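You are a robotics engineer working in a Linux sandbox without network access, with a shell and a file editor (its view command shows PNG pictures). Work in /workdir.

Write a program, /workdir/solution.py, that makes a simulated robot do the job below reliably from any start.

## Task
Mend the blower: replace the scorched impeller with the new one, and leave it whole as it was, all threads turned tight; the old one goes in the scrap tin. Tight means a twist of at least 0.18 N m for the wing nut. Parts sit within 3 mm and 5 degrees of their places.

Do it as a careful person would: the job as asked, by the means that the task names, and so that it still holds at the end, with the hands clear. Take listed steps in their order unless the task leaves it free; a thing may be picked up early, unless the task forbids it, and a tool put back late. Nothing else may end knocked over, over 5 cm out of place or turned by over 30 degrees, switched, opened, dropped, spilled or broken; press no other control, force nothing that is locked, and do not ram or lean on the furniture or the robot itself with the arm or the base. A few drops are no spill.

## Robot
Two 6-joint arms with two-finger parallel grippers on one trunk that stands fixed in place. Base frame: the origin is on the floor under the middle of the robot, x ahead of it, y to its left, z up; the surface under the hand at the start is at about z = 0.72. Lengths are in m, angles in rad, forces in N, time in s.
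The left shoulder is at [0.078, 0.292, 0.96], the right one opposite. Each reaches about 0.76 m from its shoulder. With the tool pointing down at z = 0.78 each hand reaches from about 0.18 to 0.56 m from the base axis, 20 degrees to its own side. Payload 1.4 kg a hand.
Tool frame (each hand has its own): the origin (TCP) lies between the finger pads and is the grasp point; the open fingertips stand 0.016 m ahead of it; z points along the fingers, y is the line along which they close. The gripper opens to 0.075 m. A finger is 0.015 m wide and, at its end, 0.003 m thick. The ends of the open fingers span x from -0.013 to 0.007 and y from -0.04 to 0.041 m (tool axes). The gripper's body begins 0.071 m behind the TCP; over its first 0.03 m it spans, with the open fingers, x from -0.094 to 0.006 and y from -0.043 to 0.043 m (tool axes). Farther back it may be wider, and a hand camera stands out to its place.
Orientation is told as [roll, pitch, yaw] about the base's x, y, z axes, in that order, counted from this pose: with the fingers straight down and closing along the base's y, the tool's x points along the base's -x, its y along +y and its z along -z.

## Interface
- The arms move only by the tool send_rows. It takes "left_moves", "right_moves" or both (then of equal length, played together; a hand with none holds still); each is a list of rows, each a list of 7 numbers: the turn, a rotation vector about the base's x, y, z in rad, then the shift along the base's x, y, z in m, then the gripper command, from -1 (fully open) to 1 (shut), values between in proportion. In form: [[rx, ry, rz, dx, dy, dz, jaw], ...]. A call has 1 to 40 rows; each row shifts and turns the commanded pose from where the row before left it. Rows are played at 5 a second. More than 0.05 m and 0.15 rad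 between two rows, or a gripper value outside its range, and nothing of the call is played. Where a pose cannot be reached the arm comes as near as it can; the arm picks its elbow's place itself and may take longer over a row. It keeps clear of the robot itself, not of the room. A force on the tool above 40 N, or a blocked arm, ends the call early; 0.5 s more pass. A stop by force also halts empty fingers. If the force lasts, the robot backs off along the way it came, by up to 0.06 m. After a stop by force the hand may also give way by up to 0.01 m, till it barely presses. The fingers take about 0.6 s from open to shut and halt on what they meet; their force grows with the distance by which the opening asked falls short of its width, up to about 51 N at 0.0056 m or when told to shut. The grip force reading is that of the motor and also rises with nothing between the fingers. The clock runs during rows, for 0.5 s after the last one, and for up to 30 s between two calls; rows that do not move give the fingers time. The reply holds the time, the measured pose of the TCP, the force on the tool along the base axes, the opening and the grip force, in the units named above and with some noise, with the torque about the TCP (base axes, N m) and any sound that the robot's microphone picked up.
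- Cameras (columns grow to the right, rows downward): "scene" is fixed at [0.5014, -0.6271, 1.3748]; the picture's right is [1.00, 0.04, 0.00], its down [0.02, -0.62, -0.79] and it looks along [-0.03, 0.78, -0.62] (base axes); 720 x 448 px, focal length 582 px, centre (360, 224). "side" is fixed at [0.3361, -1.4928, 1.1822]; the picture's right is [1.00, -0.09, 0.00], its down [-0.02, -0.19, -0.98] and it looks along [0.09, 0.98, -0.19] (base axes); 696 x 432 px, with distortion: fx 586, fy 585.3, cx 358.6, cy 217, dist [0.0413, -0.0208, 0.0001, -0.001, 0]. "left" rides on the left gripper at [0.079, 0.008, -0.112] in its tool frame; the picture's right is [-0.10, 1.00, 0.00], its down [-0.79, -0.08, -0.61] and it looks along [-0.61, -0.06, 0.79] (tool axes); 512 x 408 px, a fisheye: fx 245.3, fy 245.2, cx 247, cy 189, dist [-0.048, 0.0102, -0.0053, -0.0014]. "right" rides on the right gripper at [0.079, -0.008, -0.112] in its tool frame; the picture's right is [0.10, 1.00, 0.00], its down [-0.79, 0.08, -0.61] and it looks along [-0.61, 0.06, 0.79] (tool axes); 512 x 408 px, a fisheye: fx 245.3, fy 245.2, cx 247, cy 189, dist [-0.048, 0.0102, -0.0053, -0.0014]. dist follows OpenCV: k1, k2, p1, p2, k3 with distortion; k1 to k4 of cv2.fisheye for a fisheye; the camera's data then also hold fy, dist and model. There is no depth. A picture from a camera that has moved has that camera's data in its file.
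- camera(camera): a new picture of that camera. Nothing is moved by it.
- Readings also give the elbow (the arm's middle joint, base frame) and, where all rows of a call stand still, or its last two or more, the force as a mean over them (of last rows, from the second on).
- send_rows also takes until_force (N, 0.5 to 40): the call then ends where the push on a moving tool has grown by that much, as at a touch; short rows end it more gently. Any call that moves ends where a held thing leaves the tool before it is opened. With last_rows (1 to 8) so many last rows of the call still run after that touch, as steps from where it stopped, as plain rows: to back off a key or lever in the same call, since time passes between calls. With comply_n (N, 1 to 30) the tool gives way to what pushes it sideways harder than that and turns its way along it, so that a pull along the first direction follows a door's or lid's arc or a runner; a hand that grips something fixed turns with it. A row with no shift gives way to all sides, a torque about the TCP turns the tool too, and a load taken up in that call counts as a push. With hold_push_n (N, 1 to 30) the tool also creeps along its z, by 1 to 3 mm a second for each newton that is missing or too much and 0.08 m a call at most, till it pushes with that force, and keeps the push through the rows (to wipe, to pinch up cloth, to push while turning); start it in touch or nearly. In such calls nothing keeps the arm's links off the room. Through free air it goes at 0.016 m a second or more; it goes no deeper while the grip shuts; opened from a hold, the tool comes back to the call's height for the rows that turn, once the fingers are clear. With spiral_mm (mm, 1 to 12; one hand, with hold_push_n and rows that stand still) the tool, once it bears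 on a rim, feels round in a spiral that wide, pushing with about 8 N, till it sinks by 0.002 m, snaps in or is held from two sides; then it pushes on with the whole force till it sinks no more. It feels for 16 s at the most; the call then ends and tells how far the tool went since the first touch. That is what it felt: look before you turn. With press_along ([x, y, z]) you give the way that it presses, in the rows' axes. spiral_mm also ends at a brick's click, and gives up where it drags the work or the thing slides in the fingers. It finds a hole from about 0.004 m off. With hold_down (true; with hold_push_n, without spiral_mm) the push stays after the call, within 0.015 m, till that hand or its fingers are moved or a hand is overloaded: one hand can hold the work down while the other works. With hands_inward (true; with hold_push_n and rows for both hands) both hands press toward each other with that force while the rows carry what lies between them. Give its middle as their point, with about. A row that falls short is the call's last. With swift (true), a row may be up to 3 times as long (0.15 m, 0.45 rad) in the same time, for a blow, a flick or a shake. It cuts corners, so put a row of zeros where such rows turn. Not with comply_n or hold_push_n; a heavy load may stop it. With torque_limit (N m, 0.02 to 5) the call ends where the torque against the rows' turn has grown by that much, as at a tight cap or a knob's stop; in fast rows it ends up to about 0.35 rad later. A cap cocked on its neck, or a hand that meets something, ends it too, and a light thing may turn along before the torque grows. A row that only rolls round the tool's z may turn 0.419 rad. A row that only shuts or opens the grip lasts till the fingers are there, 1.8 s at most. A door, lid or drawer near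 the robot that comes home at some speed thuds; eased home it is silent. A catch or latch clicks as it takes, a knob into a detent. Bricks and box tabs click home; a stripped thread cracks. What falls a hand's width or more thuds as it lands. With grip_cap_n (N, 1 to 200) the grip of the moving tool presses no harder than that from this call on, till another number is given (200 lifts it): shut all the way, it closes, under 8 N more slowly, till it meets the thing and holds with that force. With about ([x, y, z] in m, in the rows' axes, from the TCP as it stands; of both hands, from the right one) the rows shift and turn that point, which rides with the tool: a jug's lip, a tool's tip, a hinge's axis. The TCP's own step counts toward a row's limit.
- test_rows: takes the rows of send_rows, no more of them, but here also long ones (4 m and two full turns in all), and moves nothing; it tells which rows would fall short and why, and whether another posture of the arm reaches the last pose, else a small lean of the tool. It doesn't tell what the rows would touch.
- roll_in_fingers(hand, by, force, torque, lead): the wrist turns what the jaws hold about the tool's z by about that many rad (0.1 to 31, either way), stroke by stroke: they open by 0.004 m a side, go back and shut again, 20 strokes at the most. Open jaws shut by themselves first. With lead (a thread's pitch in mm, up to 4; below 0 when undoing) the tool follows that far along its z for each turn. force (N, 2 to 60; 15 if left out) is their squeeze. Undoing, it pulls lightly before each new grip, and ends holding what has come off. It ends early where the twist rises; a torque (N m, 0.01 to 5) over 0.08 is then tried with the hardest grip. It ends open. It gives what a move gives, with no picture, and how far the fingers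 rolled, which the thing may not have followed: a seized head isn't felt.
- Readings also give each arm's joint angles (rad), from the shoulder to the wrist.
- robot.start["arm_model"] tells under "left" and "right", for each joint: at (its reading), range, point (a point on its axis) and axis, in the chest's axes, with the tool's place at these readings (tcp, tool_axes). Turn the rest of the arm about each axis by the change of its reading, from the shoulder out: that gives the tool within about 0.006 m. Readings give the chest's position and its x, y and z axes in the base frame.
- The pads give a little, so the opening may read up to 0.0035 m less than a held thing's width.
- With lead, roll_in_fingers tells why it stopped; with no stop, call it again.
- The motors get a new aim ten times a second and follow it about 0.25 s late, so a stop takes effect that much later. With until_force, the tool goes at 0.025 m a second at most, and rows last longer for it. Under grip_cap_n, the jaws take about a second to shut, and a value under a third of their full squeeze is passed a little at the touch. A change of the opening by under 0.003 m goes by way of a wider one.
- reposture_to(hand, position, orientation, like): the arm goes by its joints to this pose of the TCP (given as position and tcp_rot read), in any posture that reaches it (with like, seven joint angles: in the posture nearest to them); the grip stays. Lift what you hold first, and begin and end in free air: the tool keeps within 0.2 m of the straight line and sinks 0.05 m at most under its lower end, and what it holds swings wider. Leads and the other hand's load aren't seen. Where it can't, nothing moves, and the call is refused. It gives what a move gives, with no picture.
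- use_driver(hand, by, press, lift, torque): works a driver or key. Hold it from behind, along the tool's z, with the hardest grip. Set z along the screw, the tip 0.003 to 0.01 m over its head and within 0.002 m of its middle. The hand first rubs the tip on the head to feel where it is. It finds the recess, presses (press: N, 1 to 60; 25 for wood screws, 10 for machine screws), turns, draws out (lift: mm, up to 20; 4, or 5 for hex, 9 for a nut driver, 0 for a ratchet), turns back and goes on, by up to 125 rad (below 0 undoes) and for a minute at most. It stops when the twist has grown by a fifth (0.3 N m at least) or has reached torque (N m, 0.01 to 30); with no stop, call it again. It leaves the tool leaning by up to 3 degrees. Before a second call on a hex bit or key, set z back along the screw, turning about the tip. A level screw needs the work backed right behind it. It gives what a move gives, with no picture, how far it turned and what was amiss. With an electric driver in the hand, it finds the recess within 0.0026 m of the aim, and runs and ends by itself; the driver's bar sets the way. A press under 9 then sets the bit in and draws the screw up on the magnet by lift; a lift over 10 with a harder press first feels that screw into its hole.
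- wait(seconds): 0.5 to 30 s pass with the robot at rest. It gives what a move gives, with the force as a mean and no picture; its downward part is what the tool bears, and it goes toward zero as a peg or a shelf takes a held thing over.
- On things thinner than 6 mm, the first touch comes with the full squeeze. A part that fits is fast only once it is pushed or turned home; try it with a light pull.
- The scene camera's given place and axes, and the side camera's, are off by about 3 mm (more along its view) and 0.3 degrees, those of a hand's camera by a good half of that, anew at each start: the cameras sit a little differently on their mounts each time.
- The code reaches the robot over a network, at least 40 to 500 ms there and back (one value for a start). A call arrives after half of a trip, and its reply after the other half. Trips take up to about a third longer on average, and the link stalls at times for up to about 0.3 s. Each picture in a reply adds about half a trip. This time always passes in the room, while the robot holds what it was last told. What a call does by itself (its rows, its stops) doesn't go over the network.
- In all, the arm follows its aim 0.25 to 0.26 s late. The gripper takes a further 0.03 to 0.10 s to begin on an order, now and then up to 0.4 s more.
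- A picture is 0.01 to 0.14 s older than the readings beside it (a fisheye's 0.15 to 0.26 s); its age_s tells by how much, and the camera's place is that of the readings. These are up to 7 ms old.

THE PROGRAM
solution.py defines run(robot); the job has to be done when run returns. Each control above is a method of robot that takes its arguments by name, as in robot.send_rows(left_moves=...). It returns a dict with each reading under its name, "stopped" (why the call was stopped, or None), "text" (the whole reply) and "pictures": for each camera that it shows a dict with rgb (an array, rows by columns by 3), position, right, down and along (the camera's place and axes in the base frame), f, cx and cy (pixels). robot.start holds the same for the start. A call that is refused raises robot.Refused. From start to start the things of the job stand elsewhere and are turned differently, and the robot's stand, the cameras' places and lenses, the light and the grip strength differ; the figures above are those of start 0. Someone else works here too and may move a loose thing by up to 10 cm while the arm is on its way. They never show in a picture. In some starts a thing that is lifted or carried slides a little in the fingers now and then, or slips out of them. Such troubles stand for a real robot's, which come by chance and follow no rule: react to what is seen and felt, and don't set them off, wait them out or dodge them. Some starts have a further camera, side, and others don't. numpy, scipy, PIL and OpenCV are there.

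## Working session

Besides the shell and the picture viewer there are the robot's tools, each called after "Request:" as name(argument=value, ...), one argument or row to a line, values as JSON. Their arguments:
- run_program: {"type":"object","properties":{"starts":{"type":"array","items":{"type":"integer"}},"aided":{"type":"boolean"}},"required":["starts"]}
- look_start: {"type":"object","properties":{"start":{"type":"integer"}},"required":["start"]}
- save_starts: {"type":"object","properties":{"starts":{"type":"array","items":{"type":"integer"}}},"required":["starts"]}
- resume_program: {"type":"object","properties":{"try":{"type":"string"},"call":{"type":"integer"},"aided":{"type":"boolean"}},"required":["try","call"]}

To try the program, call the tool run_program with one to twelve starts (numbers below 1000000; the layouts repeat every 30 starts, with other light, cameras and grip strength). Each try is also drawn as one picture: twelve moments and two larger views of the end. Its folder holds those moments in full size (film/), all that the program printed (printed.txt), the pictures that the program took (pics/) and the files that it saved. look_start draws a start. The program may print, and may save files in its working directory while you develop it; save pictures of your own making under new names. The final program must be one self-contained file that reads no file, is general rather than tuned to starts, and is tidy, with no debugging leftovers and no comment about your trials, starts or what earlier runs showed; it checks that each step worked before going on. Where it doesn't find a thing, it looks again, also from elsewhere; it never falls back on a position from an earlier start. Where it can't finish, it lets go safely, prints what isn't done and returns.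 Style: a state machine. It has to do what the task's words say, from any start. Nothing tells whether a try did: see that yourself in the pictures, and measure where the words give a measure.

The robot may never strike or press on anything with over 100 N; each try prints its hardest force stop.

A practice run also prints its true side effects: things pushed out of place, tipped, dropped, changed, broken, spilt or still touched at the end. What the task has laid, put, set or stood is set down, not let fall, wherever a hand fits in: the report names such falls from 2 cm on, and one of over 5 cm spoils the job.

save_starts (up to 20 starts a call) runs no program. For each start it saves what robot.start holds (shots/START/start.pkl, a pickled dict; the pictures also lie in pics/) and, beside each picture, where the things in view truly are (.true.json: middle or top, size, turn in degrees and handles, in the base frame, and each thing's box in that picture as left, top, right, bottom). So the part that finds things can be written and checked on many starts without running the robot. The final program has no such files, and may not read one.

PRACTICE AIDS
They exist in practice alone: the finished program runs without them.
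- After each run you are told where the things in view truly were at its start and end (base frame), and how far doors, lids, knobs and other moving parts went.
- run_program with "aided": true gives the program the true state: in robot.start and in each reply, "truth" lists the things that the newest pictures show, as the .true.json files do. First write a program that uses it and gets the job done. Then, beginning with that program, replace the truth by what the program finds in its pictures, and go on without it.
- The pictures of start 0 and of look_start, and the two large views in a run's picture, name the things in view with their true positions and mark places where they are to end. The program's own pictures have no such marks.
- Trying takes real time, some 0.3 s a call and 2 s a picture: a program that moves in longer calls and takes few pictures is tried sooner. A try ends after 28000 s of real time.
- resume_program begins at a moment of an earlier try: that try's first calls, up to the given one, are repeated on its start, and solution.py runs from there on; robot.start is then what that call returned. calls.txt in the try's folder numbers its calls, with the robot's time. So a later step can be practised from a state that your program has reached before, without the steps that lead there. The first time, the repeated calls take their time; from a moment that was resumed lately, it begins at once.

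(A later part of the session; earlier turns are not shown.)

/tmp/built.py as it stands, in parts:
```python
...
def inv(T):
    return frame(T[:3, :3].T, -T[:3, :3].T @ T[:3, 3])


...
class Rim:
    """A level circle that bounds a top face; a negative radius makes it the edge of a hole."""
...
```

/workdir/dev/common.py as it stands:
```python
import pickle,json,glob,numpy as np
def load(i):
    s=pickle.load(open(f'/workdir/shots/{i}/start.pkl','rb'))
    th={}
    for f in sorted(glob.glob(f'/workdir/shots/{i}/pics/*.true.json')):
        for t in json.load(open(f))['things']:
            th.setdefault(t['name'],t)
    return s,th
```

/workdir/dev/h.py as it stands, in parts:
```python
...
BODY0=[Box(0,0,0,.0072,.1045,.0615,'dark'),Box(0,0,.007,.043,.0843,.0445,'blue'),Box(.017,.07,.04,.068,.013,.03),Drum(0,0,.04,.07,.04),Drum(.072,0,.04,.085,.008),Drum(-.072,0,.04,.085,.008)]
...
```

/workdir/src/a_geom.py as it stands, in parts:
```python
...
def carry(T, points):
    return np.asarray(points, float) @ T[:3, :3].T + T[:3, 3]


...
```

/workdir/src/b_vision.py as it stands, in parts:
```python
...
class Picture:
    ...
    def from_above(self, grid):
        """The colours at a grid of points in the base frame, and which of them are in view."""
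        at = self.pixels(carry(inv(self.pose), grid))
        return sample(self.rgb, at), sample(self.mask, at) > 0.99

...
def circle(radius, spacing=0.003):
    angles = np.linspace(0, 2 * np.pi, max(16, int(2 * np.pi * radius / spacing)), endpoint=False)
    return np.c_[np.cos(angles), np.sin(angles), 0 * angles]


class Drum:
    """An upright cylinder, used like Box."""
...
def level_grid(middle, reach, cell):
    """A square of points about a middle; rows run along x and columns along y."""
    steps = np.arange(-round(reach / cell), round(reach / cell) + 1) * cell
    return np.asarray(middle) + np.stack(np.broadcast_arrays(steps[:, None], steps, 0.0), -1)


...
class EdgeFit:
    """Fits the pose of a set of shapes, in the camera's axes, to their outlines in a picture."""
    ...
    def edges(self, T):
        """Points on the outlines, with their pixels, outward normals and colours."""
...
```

```bash
cd /workdir; cat src/b_vision.py
```

```text
# ---------------------------------------------------------------- pictures

WOOD = np.array([190, 152, 105], np.float32)
FINGER = np.array([[6, 0, 17], [6, 3, 17], [-3, 0, 17], [-14, 0, 2], [6, 7, -8],
                   [6, 27, -55], [6, 28, -72], [-53, 0, -50], [6, 0, -72]]) / 1000


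def disc(radius):
    return cv2.getStructuringElement(cv2.MORPH_ELLIPSE, (2 * radius + 1,) * 2)


def sample(image, pixels):
    """Image values at pixels (any shape, last axis column and row); zero outside."""
    at = np.asarray(pixels, np.float32)
    grid = at.reshape(len(at), -1, 2)
    values = cv2.remap(image, grid[..., 0], grid[..., 1], cv2.INTER_LINEAR)
    return values.reshape(at.shape[:-1] + image.shape[2:])


def ramp(values, low, high):
    return np.clip((values - low) / (high - low), 0, 1)


def hues(rgb):
    """Red over green and green over blue, as logarithms; shade leaves them much the same."""
    logs = np.log(rgb + 2)
    return logs[..., 0] - logs[..., 1], logs[..., 1] - logs[..., 2]


def colour_gains(rgb):
    """Gains that give the table top, the commonest warm colour, its usual look."""
    red, yellow = hues(cv2.blur(rgb, (5, 5)))
    lit = rgb[..., 0] > 60
    wood = lit & (red + yellow > 0.35) & (red + yellow < 1.1) & (yellow > 0.22) & (red < 0.55)
    if wood.mean() < 0.03:
        return np.ones(3, np.float32)
    for _ in range(4):
        wood = lit & (np.hypot(red - np.median(red[wood]), yellow - np.median(yellow[wood])) < 0.09)
    return WOOD / np.median(rgb[wood], 0)


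def share(rgb, colour):
    """How much each pixel has of a named colour, from 0 to 1."""
    (red, yellow), light = hues(rgb), rgb.mean(-1)
    warmth = red + yellow
    return {
        'wood': lambda: ramp(warmth, 0.36, 0.46) * ramp(red, 0.42, 0.34) * ramp(light, 40, 60),
        'grey': lambda: ramp(warmth, 0.54, 0.26) * ramp(warmth, -0.15, 0),
        'blue': lambda: ramp(warmth, -0.02, -0.2),
        'blue or black': lambda: ramp(warmth, 0.4, 0.25) * np.maximum(ramp(warmth, 0, -0.15), ramp(light, 100, 75)),
        'orange': lambda: ramp(red, 0.35, 0.5) * ramp(yellow - 0.6 * red, 0, 0.1) * ramp(rgb[..., 0], 55, 80),
        'red': lambda: ramp(red, 0.6, 0.8) * ramp(yellow - 0.6 * red, 0, -0.1),
        'brown': lambda: ramp(warmth, 0.2, 0.35) * ramp(red, 0.85, 0.7) * ramp(rgb[..., 0], 115, 85),
    }[colour]()


def contrast(rgb, colour):
    """An image that rises outward across the outline of a thing of that colour."""
    red, green, blue, light = rgb[..., 0], rgb[..., 1], rgb[..., 2], rgb.mean(2)
    return {
        'dark': lambda: light,
        'light': lambda: -light,
        'blue': lambda: red - blue,
        'grey': lambda: abs(red - blue - 0.12 * light),
        'orange': lambda: 1.5 * green - red,
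        'any': lambda: rgb,
    }[colour]()


class Picture:
    """A picture of a hand's fisheye camera; `mask` marks the pixels that show the room."""

    def __init__(self, data, gains=1):
        axes = np.array([data['right'], data['down'], data['along']], float).T
        self.pose = frame(orthonormal(axes), data['position'])
        self.focal = np.array([data['f'], data.get('fy', data['f'])])
        self.centre = np.array([data['cx'], data['cy']]) - 0.5
        self.k = np.array(data['dist'], float)
        self.rgb = np.asarray(data['rgb'], np.float32)[..., :3] * gains
        v, u = np.indices(self.rgb.shape[:2])
        self.mask = np.float32(np.hypot(u - self.centre[0], v - self.centre[1]) < 245)
        self.mask[:3] = self.mask[-3:] = self.mask[:, :3] = self.mask[:, -3:] = 0

    def pixels(self, points):
        """Where points, given in the camera's axes, show."""
        r = np.hypot(points[..., 0], points[..., 1]) + 1e-12
        t = np.minimum(np.arctan2(r, points[..., 2]), 1.4)
        k, s = self.k, t * t
        scale = t * (1 + s * (k[0] + s * (k[1] + s * (k[2] + s * k[3])))) / r
        return points[..., :2] * scale[..., None] * self.focal + self.centre

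    def from_above(self, grid):
        """The colours at a grid of points in the base frame, and which of them are in view."""
        at = self.pixels(carry(inv(self.pose), grid))
        return sample(self.rgb, at), sample(self.mask, at) > 0.99

    def hide(self, corners):
        """Masks a convex body, given by points in the camera's axes."""
        corners = corners[::max(1, len(corners) // 16)]
        between = np.vstack([(s * corners[:, None] + (1 - s) * corners).reshape(-1, 3) for s in (0.25, 0.5)])
        outline = cv2.convexHull(np.round(self.pixels(between)).astype(np.int32))
        cv2.fillConvexPoly(self.mask, outline, 0)
        cv2.polylines(self.mask, [outline], True, 0, 5)

    def hide_gripper(self, mount, width):
        for side in (-1, 1):
            finger = carry(inv(mount), FINGER * [1, side, 1] + [0, side * width / 2, 0])
            self.hide(finger[:5])
            self.hide(finger[3:])
        rail = self.pixels(carry(inv(mount), [[0.006, y, -0.061] for y in np.linspace(-0.08, 0.08, 17)]))
        body = np.vstack([rail, [[rail[-1, 0], 999], [rail[0, 0], 999]]])
        cv2.fillPoly(self.mask, [np.round(body).astype(np.int32)], 0)


# ---------------------------------------------------------------- shapes

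class Box:
    """An upright box, turned about the origin; one without a colour only hides other shapes."""

    def __init__(self, x, y, low, high, half_x, half_y, colour=None, turn=0.0):
        self.pose = flat(0, 0, 0, turn) @ shift(x, y, (low + high) / 2)
        self.half = np.array([half_x, half_y, (high - low) / 2])
        self.colour = colour
        self.corners = carry(self.pose, np.array(list(product((-1, 1), repeat=3))) * self.half)

    def outline(self, eye):
        """Points on the silhouette, with its direction there and the way out of the shape."""
        eye, axes, pieces = carry(inv(self.pose), eye), self.pose[:3, :3].T, []
        for a, b, c in ((0, 1, 2), (1, 2, 0), (2, 0, 1)):
            count = int(round(self.half[a] / 0.0015))
            along = ((np.arange(count) + 0.5) / max(count, 1) * 2 - 1)[:, None] * self.half[a] * axes[a]
            for sb, sc in product((-1, 1), repeat=2):
                if count > 2 and (sb * eye[b] > self.half[b]) != (sc * eye[c] > self.half[c]):
                    middle = self.pose[:3, 3] + sb * self.half[b] * axes[b] + sc * self.half[c] * axes[c]
                    pieces.append(np.broadcast_arrays(middle + along, axes[a], sb * axes[b] + sc * axes[c]))
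        return [np.vstack(part) for part in zip(*pieces)]

    def hides(self, eye, points, grow):
        eye, points = carry(inv(self.pose), eye), carry(inv(self.pose), points)
        ray = np.where(abs(points - eye) < 1e-9, 1e-9, points - eye)
        a, b = (-self.half - grow - eye) / ray, (self.half + grow - eye) / ray
        enter, leave = np.minimum(a, b).max(1), np.maximum(a, b).min(1)
        return (enter < leave) & (enter < 1) & (leave > 0)


def circle(radius, spacing=0.003):
    angles = np.linspace(0, 2 * np.pi, max(16, int(2 * np.pi * radius / spacing)), endpoint=False)
    return np.c_[np.cos(angles), np.sin(angles), 0 * angles]


class Drum:
    """An upright cylinder, used like Box."""

    def __init__(self, x, y, low, high, radius, colour=None):
        self.foot = np.array([x, y, 0.0])
        self.low, self.high, self.radius, self.colour = low, high, radius, colour
        self.corners = np.vstack([self.foot + circle(0) * radius + z * UP for z in (low, high)])

    def outline(self, eye):
        eye, out = eye - self.foot, circle(self.radius)
        near = (out @ eye > self.radius)[:, None]
        pieces = [[self.foot + out * self.radius + np.where(near, self.low, self.high) * UP,
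                   cross(UP, out), out + np.where(near, -1, 1) * UP]]
        distance = norm(eye[:2])
        heights = np.arange(self.low + 0.0015, self.high, 0.003)[:, None]
        for side in (-1, 1) if distance > self.radius else ():
            out = towards(np.arctan2(eye[1], eye[0]) + side * np.arccos(self.radius / distance))
            pieces.append(np.broadcast_arrays(self.foot + out * self.radius + heights * UP, UP, out))
        return [np.vstack(part) for part in zip(*pieces)]

    def hides(self, eye, points, grow):
        ray, eye = points - eye, eye - self.foot
        a = (ray[:, :2] ** 2).sum(1) + 1e-12
        b = ray[:, :2] @ eye[:2]
        square = b * b - a * (eye[:2] @ eye[:2] - (self.radius + grow) ** 2)
        root = np.sqrt(np.maximum(square, 0))
        rise = np.where(abs(ray[:, 2]) < 1e-9, 1e-9, ray[:, 2])
        low, high = (self.low - eye[2]) / rise, (self.high + grow - eye[2]) / rise
        enter = np.maximum((-b - root) / a, np.minimum(low, high))
        leave = np.minimum((-b + root) / a, np.maximum(low, high))
        return (square > 0) & (enter < leave) & (enter < 1) & (leave > 0)


class Rim:
    """A level circle that bounds a top face; a negative radius makes it the edge of a hole."""

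    def __init__(self, x, y, z, radius, colour):
        self.middle, self.radius, self.colour = np.array([x, y, z]), radius, colour
        self.corners = self.middle + circle(0) * radius

    def outline(self, eye):
        out = circle(abs(self.radius))
        return self.middle + out * self.radius, cross(UP, out), out

    def hides(self, eye, points, grow):
        return np.zeros(len(points), bool)


# ---------------------------------------------------------------- finding shapes in pictures

def level_grid(middle, reach, cell):
    """A square of points about a middle; rows run along x and columns along y."""
    steps = np.arange(-round(reach / cell), round(reach / cell) + 1) * cell
    return np.asarray(middle) + np.stack(np.broadcast_arrays(steps[:, None], steps, 0.0), -1)


def shadow(bodies, ray, cell, size):
    """The bodies' shadow, cast along a ray on the plane z = 0, in a square of cells about the origin."""
    image = np.zeros((4 * size, 4 * size), np.uint8)
    for corners in bodies:
        cast = (corners - corners[:, 2:] * ray / ray[2])[:, 1::-1]
        cv2.fillConvexPoly(image, cv2.convexHull(np.round(4 * cast / cell + 2 * size - 0.5).astype(np.int32)), 255)
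    return cv2.resize(image, (size, size), interpolation=cv2.INTER_AREA).astype(np.float32) / 255


def matches(picture, bodies, colour, middle, reach, cell, poses):
    """Places within reach of a middle where the bodies' outline holds the colour and its border does not.

    The bodies are tried in each of the poses, which count from the middle.
    Returns (score, pose) pairs, the best first; a perfect match scores 1.
    """
    ray = middle - picture.pose[:3, 3]
    posed = [[carry(pose, corners) for corners in bodies] for pose in poses]
    every = np.vstack(posed[0])
    extent = (np.linalg.norm(every[:, :2], axis=1) + abs(every[:, 2] * norm(ray[:2]) / ray[2])).max()
    border = max(2, int(0.2 * extent / cell))
    half = int(extent / cell) + border + 2
    grid = level_grid(middle, reach + half * cell, cell)
    rgb, seen = picture.from_above(grid)
    shares, seen = np.float32(share(rgb, colour) * seen), np.float32(seen)
    scores = []
    for shapes in posed:
        inside = shadow(shapes, ray, cell, 2 * half + 1)
        around = cv2.dilate(inside, disc(border + 1)) - cv2.dilate(inside, disc(1))
        means = [cv2.matchTemplate(shares, kernel, cv2.TM_CCORR)
                 / np.maximum(cv2.matchTemplate(seen, kernel, cv2.TM_CCORR), least * kernel.sum())
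                 for kernel, least in ((inside, 0.75), (around, 0.3))]
        scores.append(means[0] - means[1])
    best, which, found = np.max(scores, 0), np.argmax(scores, 0), []
    for _ in range(3):
        row, column = np.unravel_index(best.argmax(), best.shape)
        found.append((float(best[row, column]), shift(*grid[row + half, column + half]) @ poses[which[row, column]]))
        cv2.circle(best, (int(column), int(row)), max(3, half // 2), -1, -1)
    return found


class EdgeFit:
    """Fits the pose of a set of shapes, in the camera's axes, to their outlines in a picture."""

    def __init__(self, picture, shapes):
        self.picture, self.shapes = picture, shapes
        self.images = {colour: contrast(picture.rgb, colour) for colour in {s.colour for s in shapes} if colour}

    def edges(self, T):
        """Points on the outlines, with their pixels, outward normals and colours."""
        eye = inv(T)[:3, 3]
        pieces = [(*s.outline(eye), s) for s in self.shapes if s.colour]
        owners = np.array([p[3] for p in pieces for _ in p[0]])
        colours = np.array([s.colour for s in owners])
        points, along, out = (np.vstack([p[i] for p in pieces]) for i in range(3))
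        free = np.ones(len(points), bool)
        for shape in self.shapes:
            alike = colours == shape.colour
            ends = points + (points - eye) * np.where(alike, 2, -0.02)[:, None]
            free &= (owners == shape) | ~shape.hides(eye, ends, 0.0015)
        at, ahead, beside = [self.picture.pixels(carry(T, points + d * 1e-4)) for d in (0, along, out)]
        normal = (ahead - at)[:, ::-1] * [1, -1]
        normal /= np.linalg.norm(normal, axis=1, keepdims=True) + 1e-12
        normal *= np.sign((normal * (beside - at)).sum(1, keepdims=True))
        return points[free], at[free], normal[free], colours[free]

    def slopes(self, T, points):
        at = self.picture.pixels(carry(T, points))
        moved = [self.picture.pixels(carry(T @ exp6(d), points)) for d in np.eye(6) * 1e-5]
        return at, (np.stack(moved, -1) - at[..., None]) / 1e-5

    def search(self, image, at, normal, reach):
        """Offset and strength of the steepest rise along each normal."""
        steps = np.arange(-reach - 1.5, reach + 1.51, 0.5)
        line = at[:, None] + steps[None, :, None] * normal[:, None]
        side = (normal[:, ::-1] * [-1, 1])[:, None]
        values = sum(sample(image, line + k * side) for k in (-1, 0, 1)) / 3
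        rise = values[:, 4:] - values[:, :-4]
        if rise.ndim == 3:
            rise = np.linalg.norm(rise, axis=2)
        best, rows = np.clip(rise.argmax(1), 1, rise.shape[1] - 2), np.arange(len(at))
        a, b, c = rise[rows, best - 1], rise[rows, best], rise[rows, best + 1]
        offset = steps[best + 2] + 0.25 * np.clip((a - c) / np.minimum(a - 2 * b + c, -1e-6), -2, 2)
        free = sample(self.picture.mask, at + offset[:, None] * normal) > 0.99
        return offset, b * (free & (b >= a) & (b >= c))

    def refine(self, T, expected, weight, reaches=(5, 3, 2, 2)):
        """Returns the pose, its information matrix, and how many edge points fit of those in view."""
        for reach in reaches:
            points, at, normal, colours = self.edges(T)
            seen = sample(self.picture.mask, at) > 0.99 if len(at) else np.zeros(0, bool)
            if seen.sum() < 5:
                return Fit(T, np.zeros((6, 6)), 0, 1)
            points, at, normal, colours = points[seen], at[seen], normal[seen], colours[seen]
            offset, strength = np.zeros((2, len(at)))
            for colour in set(colours):
                own = colours == colour
                offset[own], strength[own] = self.search(self.images[colour], at[own], normal[own], reach)
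            found, trust = at + offset[:, None] * normal, ramp(strength, 6, 26)
            for cut in (1.5 * reach, reach, 0.6 * reach):
                at, slope = self.slopes(T, points)
                miss, A = ((found - at) * normal).sum(1), np.einsum('ni,nij->nj', normal, slope)
                w = trust * np.clip(1 - (miss / cut) ** 2, 0, 1) ** 2
                information = A.T @ (A * w[:, None])
                pull = A.T @ (w * miss) - weight @ log6(inv(expected) @ T)
                T = T @ exp6(np.linalg.solve(information + weight, pull))
        return Fit(T, information, (trust * (abs(miss) < 0.8)).sum(), len(at))

    def guesses(self, T, weight, reach, turn):
        """Rough poses, from sliding, turning and zooming the outline over the picture."""
        points, at, normal, colours = self.edges(T)
        rows, columns = self.picture.mask.shape
        inside = np.flatnonzero((abs(at - [columns / 2, rows / 2]) < [columns / 2, rows / 2]).all(1))
        if len(inside) < 6:
            return []
        some = inside[::max(1, len(inside) // 100)]
        points, at, normal, colours = points[some], at[some], normal[some].astype(np.float32), colours[some]
        fields, pad = {}, reach + 100
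        for colour in set(colours):
            image = cv2.GaussianBlur(self.images[colour], (0, 0), 1.5)
            slope = np.dstack([cv2.Sobel(image, -1, 1, 0), cv2.Sobel(image, -1, 0, 1)]) / 8
            slope *= self.picture.mask[..., None] / (np.linalg.norm(slope, axis=2, keepdims=True) + 4)
            fields[colour] = np.pad(slope, ((pad, pad), (pad, pad), (0, 0)))
        middle, found = at.mean(0), []
        for angle, zoom in product(np.arange(-turn, turn + 0.01, 0.025), np.linspace(0.94, 1.06, 5)):
            moved = (at - middle) @ (zoom * rot(UP * angle)[:2, :2]).T + middle
            votes = sum(np.maximum(fields[colour][v - reach:v + reach + 1:2, u - reach:u + reach + 1:2] @ n, 0) ** 3
                        for (u, v), n, colour in zip(np.round(moved).astype(int) + pad, normal, colours))
            row, column = np.unravel_index(votes.argmax(), votes.shape)
            found.append((votes.max(), moved + [2 * column - reach, 2 * row - reach]))
        poses = []
        for _, moved in sorted(found, key=lambda f: -f[0])[:3]:
            X = T
            for _ in range(4):
                at, slope = self.slopes(X, points)
                A = slope.reshape(-1, 6)
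                pull = A.T @ (moved - at).ravel() / len(at) - weight @ log6(inv(T) @ X)
                X = X @ exp6(np.linalg.solve(A.T @ A / len(at) + weight, pull))
            poses.append(X)
        return poses

    def fit(self, expected, spread, reach=30, turn=0.075):
        """The best fit about an expected pose whose covariance is `spread`."""
        weight = np.linalg.inv(spread)
        best = self.refine(expected, expected, weight)
        if reach and best.good < 0.75 * best.seen:
            tries = [self.refine(T, expected, weight) for T in self.guesses(expected, weight, reach, turn)]
            best = max([best] + tries, key=lambda fit: fit.good)
        return best


Fit = namedtuple('Fit', 'pose information good seen')
```

```bash
cd /workdir; cat src/c_arm.py; cat dev/h.py; cat dev/rep1.py
```

```text
# ---------------------------------------------------------------- an arm's kinematics and their errors

JOINTS = [0, 1, 3, 4, 5, 6]


class Chain:
    """The six moving joints of one arm, as its motors see them."""

    def __init__(self, start, hand):
        model = start['arm_model'][hand]
        chest = frame(np.array(start['chest axes']).T, start['chest position'])
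        self.zero = np.array(model['at'])[JOINTS]
        self.limits = np.array(model['range'])[JOINTS].T
        self.points = carry(chest, model['point'])[JOINTS]
        axes = np.array(model['axis'])[JOINTS] @ chest[:3, :3].T
        self.axes = axes / np.linalg.norm(axes, axis=1, keepdims=True)
        self.tool = frame(orthonormal(chest[:3, :3] @ np.array(model['tool_axes']).T), carry(chest, model['tcp']))

    def links(self, q):
        """The tool's pose, and each joint's axis and a point on it."""
        R, p, axes, points = np.eye(3), np.zeros(3), [], []
        for axis, point, angle in zip(self.axes, self.points, q - self.zero):
            axes.append(R @ axis)
            points.append(R @ point + p)
            R = R @ rot(axis * angle)
            p = points[-1] - R @ point
        return frame(R, p) @ self.tool, np.array(axes), np.array(points)

    def pose(self, q):
        return self.links(q)[0]

    def jacobian(self, q):
        T, axes, points = self.links(q)
        return T, np.vstack([axes.T, cross(axes, T[:3, 3] - points).T])

    def solve(self, goal, q):
        """Joint angles for a pose, from a seed; None if there are none nearby."""
        for _ in range(30):
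            T, J = self.jacobian(q)
            miss = np.r_[rotvec(goal[:3, :3] @ T[:3, :3].T), goal[:3, 3] - T[:3, 3]]
            if abs(miss).max() < 1e-5:
                return q
            step = np.linalg.solve(J.T @ J + 1e-6 * np.eye(6), J.T @ miss)
            q = q + step * min(1, 0.4 / abs(step).max())
        return None

    def loads(self, q):
        """Rough gravity torques at the joints."""
        T, axes, points = self.links(q)
        centres = np.array([points[1:3].mean(0), points[2:4].mean(0), points[3:5].mean(0), points[5],
                            carry(T, [-0.035, 0, -0.1])])
        weights = -9.8 * np.array([1.2, 1.0, 0.45, 0.4, 0.9]) * (np.arange(5) + 2 > np.arange(6)[:, None])
        levers = np.einsum('jm,jmk->jk', weights, centres[None] - points[:, None])
        return (cross(levers, UP) * axes).sum(1)


class Calibration:
    """A Kalman filter for where an arm truly is, fed by its camera's views of the blower.

    Its state: joint offsets, sag under load, play (which fades as the arm moves on), the
    camera's seat on the hand, and the blower's pose.
    """

    OFFSET, SAG, PLAY, SEAT, BLOWER = (slice(6 * i, 6 * i + 6) for i in range(5))
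    PLAY_SPREAD = np.array([2, 2, 2, 4, 5, 5]) / 1000

    def __init__(self, chain, mount):
        self.chain, self.mount = chain, mount
        self.state = np.zeros(30)
        self.spread = np.diag(np.r_[[0.025] * 6, 0, 0.002, 0.003, 0.012, 0.02, 0.02, self.PLAY_SPREAD,
                                    [0.003] * 3, 0.0012, 0.0012, 0.002, np.zeros(6)] ** 2)
        self.origin, self.seen_from = np.eye(4), chain.zero

    def place_blower(self, pose, distance, angle):
        self.origin = pose
        self.state[self.BLOWER] = self.spread[self.BLOWER] = self.spread[:, self.BLOWER] = 0
        self.spread[self.BLOWER, self.BLOWER] = np.diag(np.r_[1e-4, 1e-4, angle, distance, distance, 1e-3] ** 2)

    @property
    def blower(self):
        return self.origin @ exp6(self.state[self.BLOWER])

    @property
    def seat(self):
        return self.mount @ exp6(self.state[self.SEAT])

    def kept(self, q):
        return np.exp(-abs(q - self.seen_from).max() / 0.6)

    def bend(self, q):
        """True joint angles less those read."""
        x = self.state
        return x[self.OFFSET] + x[self.SAG] * self.chain.loads(q) + x[self.PLAY] * self.kept(q)

    def move_to(self, q):
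        kept = 0.9 * self.kept(q)
        self.state[self.PLAY] *= kept
        self.spread[self.PLAY] *= kept
        self.spread[:, self.PLAY] *= kept
        self.spread[self.PLAY, self.PLAY] += np.diag((1 - kept ** 2) * self.PLAY_SPREAD ** 2)
        self.seen_from = q

    def view(self, state):
        """The blower in the camera's axes."""
        q = self.seen_from
        true = q + state[self.OFFSET] + state[self.SAG] * self.chain.loads(q) + state[self.PLAY]
        return inv(self.chain.pose(true) @ self.mount @ exp6(state[self.SEAT])) @ self.origin @ exp6(state[self.BLOWER])

    def observe(self, fitter, least=0.4):
        """Fits the blower's edges and, if enough of them fit, takes the result in."""
        expected = self.view(self.state)
        J = np.array([log6(inv(expected) @ self.view(self.state + d)) for d in np.eye(30) * 1e-5]).T / 1e-5
        spread = J @ self.spread @ J.T + np.eye(6) * 1e-8
        T, information, good, seen = fitter.fit(expected, spread)
        if good < max(15, least * seen):
            return False
        weight = np.linalg.inv(spread)
        gain = self.spread @ J.T @ weight
        for _ in range(3):
            self.state = self.state + gain @ log6(inv(self.view(self.state)) @ T)
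        self.spread = self.spread - gain @ (spread - np.linalg.inv(information + weight)) @ gain.T
        return True


# ---------------------------------------------------------------- moving an arm

class Trouble(Exception):
    """A step did not work."""


class Link:
    """The robot, with its newest readings."""

    def __init__(self, robot):
        self.robot, self.readings = robot, robot.start

    def call(self, name, **arguments):
        reply = getattr(self.robot, name)(**arguments)
        if 'left_position' in reply:
            self.readings = reply
        return reply

    def picture(self, camera):
        return Picture(self.call('camera', camera=camera)['pictures'][camera])


def jaw_for(width):
    return float(np.clip(1 - 2 * width / 0.075, -1, 1))


def glide(start, goal, step=0.035, turn=0.13):
    """Poses on a straight line from start to goal, slowing down toward the end."""
    spin, way = rotvec(goal[:3, :3] @ start[:3, :3].T), goal[:3, 3] - start[:3, 3]
    count = max(1, int(np.ceil(max(norm(way) / step, norm(spin) / turn) - 0.6)))
    shares = np.cumsum([1.0] * count + [0.45, 0.15])
    return [frame(rot(spin * s) @ start[:3, :3], start[:3, 3] + way * s) for s in shares / shares[-1]]


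class Arm:
    """Moves one arm through true poses.

    Friction lets each joint trail its command by `bias + way * drag`, where way is the
    direction of its last motion; both are learnt from free moves and added to the commands.
    """

    def __init__(self, link, hand):
        self.link, self.hand = link, hand
        start = link.robot.start
        self.chain = Chain(start, hand)
        self.calibration = Calibration(self.chain, inv(self.read_pose()) @ Picture(start['pictures'][hand]).pose)
        self.trail = np.c_[[0, 1, -3, 1, 0, 0], [4, 11, 7, 5, 4, 5]] / 1000
        self.doubt = np.tile(np.eye(2) * 0.002 ** 2, (6, 1, 1))
        self.jaw = jaw_for(self.read('width'))
        self.start_over()

    def start_over(self):
        self.command, self.aim, self.way, self.goal = self.read_pose(), self.joints(), np.zeros(6), self.pose()
        self.commanded = self.aim

    def read(self, name):
        return self.link.readings[f'{self.hand}_{name}']

    def read_pose(self):
        roll, pitch, yaw = self.read('tcp_rot')
        return frame(rot(UP * yaw) @ rot([0, pitch, 0]) @ rot([roll, 0, 0]) @ TOOL_DOWN, self.read('position'))

    def joints(self):
        coarse = np.array(self.read('joint angles'))[JOINTS]
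        fine = self.chain.solve(self.read_pose(), coarse)
        return coarse if fine is None else fine

    def pose(self):
        q = self.joints()
        return self.chain.pose(q + self.calibration.bend(q))

    def joints_for(self, pose, seed):
        """Joint readings at which the tool is truly at this pose; None if out of reach."""
        true = self.chain.solve(pose, seed)
        if true is None:
            return None
        q = true - self.calibration.bend(true)
        q = true - self.calibration.bend(q)
        low, high = self.chain.limits
        return q if (q > low + 0.015).all() and (q < high - 0.015).all() and q[2] > 0.36 else None

    def look(self):
        """A picture whose pose is the camera's true one, as far as that is known."""
        picture = self.link.picture(self.hand)
        self.calibration.move_to(self.joints())
        picture.hide_gripper(self.calibration.seat, self.read('width'))
        picture.pose = self.pose() @ self.calibration.seat
        return picture

    def follow(self, steps, learn=False, **options):
        """Plays poses; a number among them is a jaw opening, taken up while the tool stands still."""
        rows, q = [], self.joints()
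        travel, resting = np.zeros(6), q
        for step in steps:
            if np.ndim(step) == 0:
                self.jaw = jaw_for(step)
                rows.append([0.0] * 6 + [self.jaw])
                continue
            q = self.joints_for(step, q)
            if q is None:
                raise Trouble(f'a pose is out of the {self.hand} arm\'s reach')
            moves = abs(q - resting) > 0.0007
            self.way = np.where(moves, np.sign(q - resting), self.way)
            travel, resting = travel + abs(q - resting) * moves, np.where(moves, q, resting)
            self.commanded = np.where(travel > 0, resting + self.trail[:, 0] + self.way * self.trail[:, 1], self.commanded)
            rows += self.rows_to(self.chain.pose(self.commanded), options.get('swift'))
            self.aim, self.goal = q, step
        reply = self.send(rows, **options)
        if learn and not reply['stopped']:
            self.learn(travel)
        return reply

    def send(self, rows, **options):
        for first in range(0, len(rows), 40):
            reply = self.link.call('send_rows', **{f'{self.hand}_moves': rows[first:first + 40]}, **options)
            if reply['stopped'] or 'short' in reply['text']:
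                self.start_over()
                break
        return reply

    def rows_to(self, command, swift=False):
        """Rows from the last command to this one, rounded as the robot rounds them."""
        spin, way = rotvec(command[:3, :3] @ self.command[:3, :3].T), command[:3, 3] - self.command[:3, 3]
        parts = int(max(norm(way) / 0.049, norm(spin) / 0.148) / (3 if swift else 1)) + 1
        row = np.round(np.r_[spin, way] / parts, 4)
        self.command = frame(rot(row[:3] * parts) @ self.command[:3, :3], self.command[:3, 3] + row[3:] * parts)
        return [row.tolist() + [self.jaw]] * parts

    def learn(self, travel):
        trailing = self.commanded - self.joints()
        for i in np.flatnonzero(travel > 0.02):
            self.doubt[i] += np.diag([0.0007, 0.0003]) ** 2
            h = np.array([1, self.way[i]])
            gain = self.doubt[i] @ h / (h @ self.doubt[i] @ h + 0.003 ** 2)
            self.trail[i] += gain * (trailing[i] - h @ self.trail[i])
            self.doubt[i] -= np.outer(gain, h @ self.doubt[i])
        self.trail[:, 1] = np.clip(self.trail[:, 1], 0.001, 0.03)

    def go(self, *goals, step=0.035, learn=True, **options):
        """Straight moves through the goals, which may include jaw openings."""
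        steps, here = [], self.pose()
        for goal in goals:
            if np.ndim(goal):
                steps, here = steps + glide(here, goal, step), goal
            else:
                steps.append(goal)
        return self.follow(steps + [here], learn, **options)

    def miss(self):
        return self.pose()[:3, 3] - self.goal[:3, 3]

    def settle(self, goal, within=0.0007, tries=5):
        """Small corrections in free air, till the tool is at the goal."""
        q = self.joints_for(goal, self.aim)
        if q is None:
            raise Trouble(f'a pose is out of the {self.hand} arm\'s reach')
        self.aim, self.goal = q, goal
        levers = np.maximum(np.linalg.norm(self.chain.jacobian(q)[1][3:], axis=0), 0.1)
        for _ in range(tries):
            if norm(self.miss()) < within:
                break
            short = q - self.joints()
            moves, way = abs(short) * levers > 0.4 * within, np.sign(short)
            onward = self.commanded + short + way * 0.0005
            back = q + self.trail[:, 0] + way * self.trail[:, 1] * 0.7
            self.commanded = np.where(moves, np.where(way == self.way, onward, back), self.commanded)
            self.way = np.where(moves, way, self.way)
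            self.send(self.rows_to(self.chain.pose(self.commanded)) + [[0.0] * 6 + [self.jaw]])
import sys,pickle,os,time,glob
src=''.join(open(f).read() for f in sorted(glob.glob('/workdir/src/[a-y]_*.py')))
exec(compile(src,'/tmp/built.py','exec'));open('/tmp/built.py','w').write(src)
np.set_printoptions(suppress=True,linewidth=220,precision=4)
rad=np.radians
def mm(v): return (np.asarray(v)*1e3).round(1)
class LogLink(Link):
    def __init__(s,robot): super().__init__(robot);s.log=[];s.n=0
    def call(s,name,**k):
        r=super().call(name,**k);s.n+=1;s.last=r
        s.log.append((name,k,{a:b for a,b in r.items() if a!='pictures'}))
        x=[l for l in r['text'].split('\n') if l.strip() and not l.startswith(('left_','right_','chest','time','left joints','right joints'))]
        if name!='camera' and (x or r['stopped']): print('   >',s.n,r['stopped'],x)
        return r
    def __getstate__(s): return {'n':s.n,'readings':s.readings}
def show(a,tag=''):
    print(tag,'#',a.link.n,'t',a.link.readings['time_s'],'miss',mm(a.miss()),'dq',mm(a.joints()-a.aim).round(0),'c-q',mm(a.commanded-a.joints()).round(0),'F',a.read('contact_force'),'M',a.read('moment'),'w',a.read('width'),'g',a.read('grip_force'))
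def truth(link,B,*names):
    for t in link.last.get('truth',[]):
        if any(n in t['name'] for n in names) and 'centre' in t: print('   T',t['name'],t['centre'],mm(carry(inv(B),t['centre'])),t.get('yaw'),t.get('tilt'),t.get('foot_top_z'))
def checkpoint(name,link,state):
    pickle.dump((link,state),open(f'ck_{name}.pkl','wb'));print('CHECKPOINT',name,'call',link.n)
def restore(path,robot):
    link,state=pickle.load(open(path,'rb'));link.robot=robot;link.log=[];link.last=robot.start
    if 'left_position' in robot.start: link.readings=robot.start
    return link,state
BODY0=[Box(0,0,0,.0072,.1045,.0615,'dark'),Box(0,0,.007,.043,.0843,.0445,'blue'),Box(.017,.07,.04,.068,.013,.03),Drum(0,0,.04,.07,.04),Drum(.072,0,.04,.085,.008),Drum(-.072,0,.04,.085,.008)]
COVER0=[Box(0,0,.0702,.0737,.0847,.0437,'blue')]
TOP0=[Drum(0,0,.074,.095,.029),Box(0,0,.074,.076,.084,.011),Box(.072,0,.076,.094,.017,.007),Box(-.072,0,.076,.094,.017,.007)]
def see(a,shapes,least=.4):
    p=a.look();c=a.calibration;L0=inv(c.blower)@a.pose();f=EdgeFit(p,shapes);fit=f.fit
    def spy(*x,**k): r=fit(*x,**k);f.res=r;return r
    f.fit=spy;ok=c.observe(f,least);L=inv(c.blower)@a.pose();p.pose=a.pose()@c.seat
    print('see #',a.link.n,ok,int(f.res[2]),f.res[3],'tool',mm(L[:3,3]),'corr',mm((L-L0)[:3,3]),np.degrees(rotvec(L[:3,:3]@L0[:3,:3].T)).round(2));return p
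def P(p,yaw,lean=.3):
    R=tool_axes(yaw,lean);return frame(R,np.array(p)-R@[.0015,0,.016])
def bearing(p): return np.arctan2(p[1]-.3,p[0]-.06)
def tr(link,name):
    return [t for t in link.last.get('truth',[]) if t['name']==name and 'centre' in t]
def T_of(link,name,B):
    for t in tr(link,name): print('   T',name,mm(carry(inv(B),t['centre'])),t.get('yaw'),t.get('tilt'),t.get('foot_top_z'))
# replay runs 012..015 (start 8) to get calibrated pictures
from h import *
from common import load
import json
from PIL import Image
s,th=load(8)
class Rb: start=s
link=Link(Rb);a=Arm(link,'left');c=a.calibration;c.place_blower(flat(.339,.0573,.72,rad(-52)),.002,.01)
gains=colour_gains(np.float32(s['pictures']['left']['rgb']))
out=[];n=0
for run in('012','013','014','015'):
    d=f'/workdir/runs/{run}_start8';log=pickle.load(open(d+'/log.pkl','rb'));fs=sorted(f for f in glob.glob(d+'/pics/*_left.png') if '/000_' not in f);k=0
    for name,args,r in log:
        n+=1
        if 'left_position' in r: link.readings=r
        if name!='camera':continue
        f=fs[k];k+=1
        if n>440:break
        data=json.load(open(f[:-3]+'json'));data['rgb']=np.array(Image.open(f))[...,:3]
        link.picture=lambda h:Picture(data,gains)
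        p=a.look();S=BODY0+(COVER0+TOP0 if n<100 or n>340 else COVER0 if n>288 or n<125 else [])
        ok=c.observe(EdgeFit(p,S),.4);p.pose=a.pose()@c.seat
        out.append(dict(n=n,f=f,p=p,B=c.blower,ok=ok,tool=a.pose(),seat=c.seat,w=a.read('width'),truth=r.get('truth')));print(n,f[-12:-9],int(ok),end='; ')
pickle.dump(out,open('/tmp/rep1.pkl','wb'))
```

```bash
cd /workdir; cat solution.py
```

```text
import sys; sys.path.insert(0,'/workdir/dev')
from h import *
def run(robot):
    sys.stdout=open('out.txt','w',1)
    link,(a,r)=restore('/workdir/runs/014_start8/ck_guard_on.pkl',robot);c=a.calibration
    def PB(p,yaw,lean=.3): return P(carry(c.blower,p),yaw,lean)
    pics=[]
    def pic(tag=''):
        p=a.look();print('pic',link.n,tag);pics.append((tag,p.rgb.astype(np.uint8),p.pose,a.pose(),a.read('width'),link.last.get('truth')))
    ALL=BODY0+COVER0+TOP0
    def near(p): return min(tr(link,'wing nut'),key=lambda t:norm(np.array(t['centre'])-p))
    def TN(p):
        t=near(p);print('   T nut',t);return t
    def above(p,g,h=.08): return P(np.add(p,[.079*np.cos(g),.079*np.sin(g),h]),g,0)
    try:
        by=heading(c.blower);B0=flat(.339,.0573,.72,rad(-52))
        spot=np.array([.45,.272,.72]);g=rad(-25)
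        a.go(P(spot+[0,0,.14],g),.04);see(a,ALL)
        for y,l,h in((g,.1,.06),(g+1.2,.1,.04),(g+1.57,.3,.02),(g+1.57,.55,.005),(g+.8,.55,.005)):
            a.go(P(spot+[0,0,h]-np.array([np.cos(y),np.sin(y),0])*(.03 if l>.5 else 0),y,l),.075);pic('view');a.go(shift(0,0,.03)@a.goal)
        for spot,g,h in(([.45,.272,.72],rad(-25),.11),([.462,.219,.72],rad(10),.05)):
          spot=np.array(spot)
          for k in range(4):
            a.go(P(spot+[0,0,.06],g),.04);a.go(P(spot+[0,0,.002],g),step=.015);a.follow([0.],grip_cap_n=30);show(a,'grip')
            D=np.array([.28,.52,.72]) if h>.1 else np.array([.2,.55,.72]);f=bearing(D)
            a.go(P(spot+[0,0,.11],g),P(D+[0,0,.11],f),P(D+[0,0,h],f+.3*k));pic('held')
            a.follow([.03]);a.go(P(D+[0,0,.12],f));pic('dropped');t=TN(D);spot=np.r_[t['centre'][:2],.72];g=bearing(spot)+wrap(rad(t['yaw'])-bearing(spot),np.pi)
            a.go(above(spot,bearing(spot)));pic('above');a.go(P(spot+[0,0,.05],bearing(spot)+1,.2));pic('side')
            if t['tilt']>5: break
          a.go(shift(0,0,.07)@a.goal)
    finally: pickle.dump(link.log,open('log.pkl','wb'));pickle.dump(pics,open('pics.pkl','wb'))
```

```bash
cd /workdir; for r in 012 013 014 015; do ls runs/${r}_start8/pics | head -6 | tr '\n' ' '; ls runs/${r}_start8/pics/*_left.png | wc -l; python3 -c "
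import pickle
l=pickle.load(open('runs/${r}_start8/log.pkl','rb'));print(len(l),sum(n=='camera' for n,_,_ in l),[ (i,a) for i,(n,a,_) in enumerate(l) if n=='camera'][:3])"; done; head -5 runs/013_start8/calls.txt; grep -n camera runs/013_start8/calls.txt | head -40
```

```text
000_left.json 000_left.png 000_right.json 000_right.png 000_scene.json 000_scene.png 49
167 48 [(2, {'camera': 'left'}), (4, {'camera': 'left'}), (6, {'camera': 'left'})]
201_left.json 201_left.png 203_left.json 203_left.png 205_left.json 205_left.png 35
69 34 [(1, {'camera': 'left'}), (3, {'camera': 'left'}), (5, {'camera': 'left'})]
275_left.json 275_left.png 278_left.json 278_left.png 280_left.json 280_left.png 53
108 52 [(2, {'camera': 'left'}), (4, {'camera': 'left'}), (6, {'camera': 'left'})]
389_left.json 389_left.png 391_left.json 391_left.png 393_left.json 393_left.png 163
447 162 [(1, {'camera': 'left'}), (3, {'camera': 'left'}), (5, {'camera': 'left'})]
1 2.6 s send_rows
2 5.1 s send_rows
3 5.3 s camera
4 8.5 s send_rows
5 8.7 s camera
3:3 5.3 s camera
5:5 8.7 s camera
7:7 13.9 s camera
9:9 18.0 s camera
11:11 20.3 s camera
19:19 35.0 s camera
24:24 69.1 s camera
29:29 103.2 s camera
39:39 141.2 s camera
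41:41 144.9 s camera
46:46 151.2 s camera
49:49 156.1 s camera
51:51 158.3 s camera
59:59 172.0 s camera
64:64 205.6 s camera
69:69 239.8 s camera
79:79 277.7 s camera
81:81 281.9 s camera
86:86 288.2 s camera
89:89 293.5 s camera
91:91 297.8 s camera
98:98 305.3 s camera
100:100 307.4 s camera
102:102 309.4 s camera
104:104 311.5 s camera
107:107 317.6 s camera
111:111 322.4 s camera
113:113 324.1 s camera
115:115 326.1 s camera
117:117 330.2 s camera
119:119 334.4 s camera
126:126 341.9 s camera
128:128 344.4 s camera
130:130 346.2 s camera
132:132 348.6 s camera
135:135 355.2 s camera
139:139 359.9 s camera
141:141 361.6 s camera
143:143 363.6 s camera
145:145 368.4 s camera
```

```bash
cd /workdir; ls runs/012_start8/pics/*_left.png | tail -2; sed -i "s/fs=sorted(f for f in glob.glob(d+'\/pics\/\*_left.png') if '\/000_' not in f)/fs=sorted(glob.glob(d+'\/pics\/*_left.png'))[1:]/" dev/rep1.py; cd dev; time python3 rep1.py
```

```text
runs/012_start8/pics/198_left.png
runs/012_start8/pics/200_left.png
3 004 1; 5 006 1; 7 009 1; 9 011 1; 11 014 1; 19 024 1; 24 033 1; 29 042 1; 39 056 1; 41 058 0; 46 064 1; 49 067 1; 51 070 1; 59 079 1; 64 086 1; 69 093 1; 79 105 1; 81 107 1; 86 113 1; 89 116 1; 91 118 1; 98 126 1; 100 128 1; 102 130 1; 104 132 1; 107 136 0; 111 140 0; 113 142 0; 115 144 1; 117 146 1; 119 149 1; 126 156 1; 128 158 1; 130 160 1; 132 162 1; 135 166 0; 139 170 0; 141 172 0; 143 174 1; 145 176 1; 147 179 1; 149 181 1; 151 183 1; 153 185 1; 159 191 1; 163 195 1; 165 198 1; 167 200 1; 169 203 1; 171 205 0; 173 207 0; 175 209 0; 177 211 0; 179 213 0; 181 215 0; 183 217 0; 185 220 0; 187 222 1; 189 224 1; 191 226 1; 193 228 1; 195 230 1; 197 232 1; 199 235 1; 201 237 1; 203 239 1; 205 241 1; 207 243 1; 209 245 1; 211 247 1; 213 249 1; 215 251 1; 217 253 1; 219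 255 1; 221 258 1; 223 260 1; 225 262 1; 227 264 1; 229 266 1; 231 268 1; 233 270 1; 236 273 1; 239 278 0; 241 280 0; 243 282 0; 245 284 0; 247 286 1; 249 289 1; 251 291 1; 253 293 1; 255 295 1; 257 297 1; 259 299 1; 261 301 1; 263 303 1; 265 305 1; 267 307 1; 269 309 1; 271 311 1; 273 313 1; 275 315 1; 277 318 1; 279 320 1; 281 322 1; 283 324 1; 285 326 1; 287 328 1; 290 331 1; 293 334 1; 295 336 0; 297 338 0; 299 340 0; 301 343 0; 303 345 1; 305 347 1; 307 349 1; 309 351 1; 311 353 1; 313 355 1; 315 357 1; 317 359 1; 319 361 1; 321 363 1; 323 365 1; 325 367 1; 327 369 1; 329 372 1; 331 374 1; 333 376 1; 335 378 1; 337 380 1; 339 382 1; 341 384 1; 344 387 1; 346 391 1; 348 393 0; 350 395 0; 352 397 0; 354 399 0; 356 401 1; 358 403 1; 360 406 1; 362 408 1; 364 410 1; 366 412 1; 368 414 1; 370 416 1; 372 418 1; 374 420 1; 376 422 1; 378 424 1; 380 426 1; 382 428 1; 384 430 1; 386 432 1; 388 434 1; 390 436 1; 392 438 1; 395 442 1; 398 445 1; 401 448 1; 404 451 1; 407 455 1; 410 458 1; 413 461 1; 416 464 1; 419 468 1; 422 471 1; 427 476 1; 438 487 1; 
real	0m22.504s
user	0m21.599s
sys	0m0.943s
```

```bash
cd /workdir/dev; cat > ov.py <<'E'
from h import *
def overlay(p,T,shapes,z=3,box=None,cols=None):
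    """p picture, T pose of shapes in camera axes"""
    f=EdgeFit(p,shapes);pts,at,nr,cs=f.edges(T)
    if box is None:
        c=(at.min(0)+at.max(0))/2;h=max(40,(at.max(0)-at.min(0)).max()/2+12);box=(c[0]-h,c[1]-h,2*h)
    x0,y0,s=box;k=z/s
    M=np.array([[k,0,(-x0+.5)*k-.5],[0,k,(-y0+.5)*k-.5]]);im=cv2.warpAffine(np.clip(p.rgb*(.6+.4*p.mask[...,None]),0,255).astype(np.uint8),M,(z,z),flags=cv2.INTER_CUBIC)
    for a in at: cv2.circle(im,tuple(int(v) for v in np.round(M@[*a,1])),1,(0,255,0),-1)
    return im
def sheet(ims,cols,out):
    while len(ims)%cols: ims=ims+[ims[0]*0]
    cv2.imwrite(out,np.vstack([np.hstack(ims[i:i+cols]) for i in range(0,len(ims),cols)])[...,::-1])
def plane(p,T,z,reach,size):
    g=level_grid([0,0,z],reach,2*reach/(size-1));rgb,seen=p.from_above(carry(T,g.reshape(-1,3)).reshape(g.shape));return np.clip(rgb,0,255).astype(np.uint8)[::-1,::-1].copy()
E
cat > t1.py <<'E'
from ov import *
R={r['n']:r for r in pickle.load(open('/tmp/rep1.pkl','rb'))}
OPEN=[Drum(0,0,.04,.07,.042,'any'),Drum(.072,0,.043,.07,.007,'any'),Drum(-.072,0,.043,.07,.007,'any'),Rim(0,0,.07,-.037,'any')]
ims=[]
for n in (145,149,163,165,191,195,205,213,236):
    r=R[n];p=r['p'];ims.append(overlay(p,inv(p.pose)@r['B'],BODY0[:2]+OPEN,500))
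sheet(ims,3,'/tmp/a.png')
E
python3 t1.py
```

```text
(no output)
```

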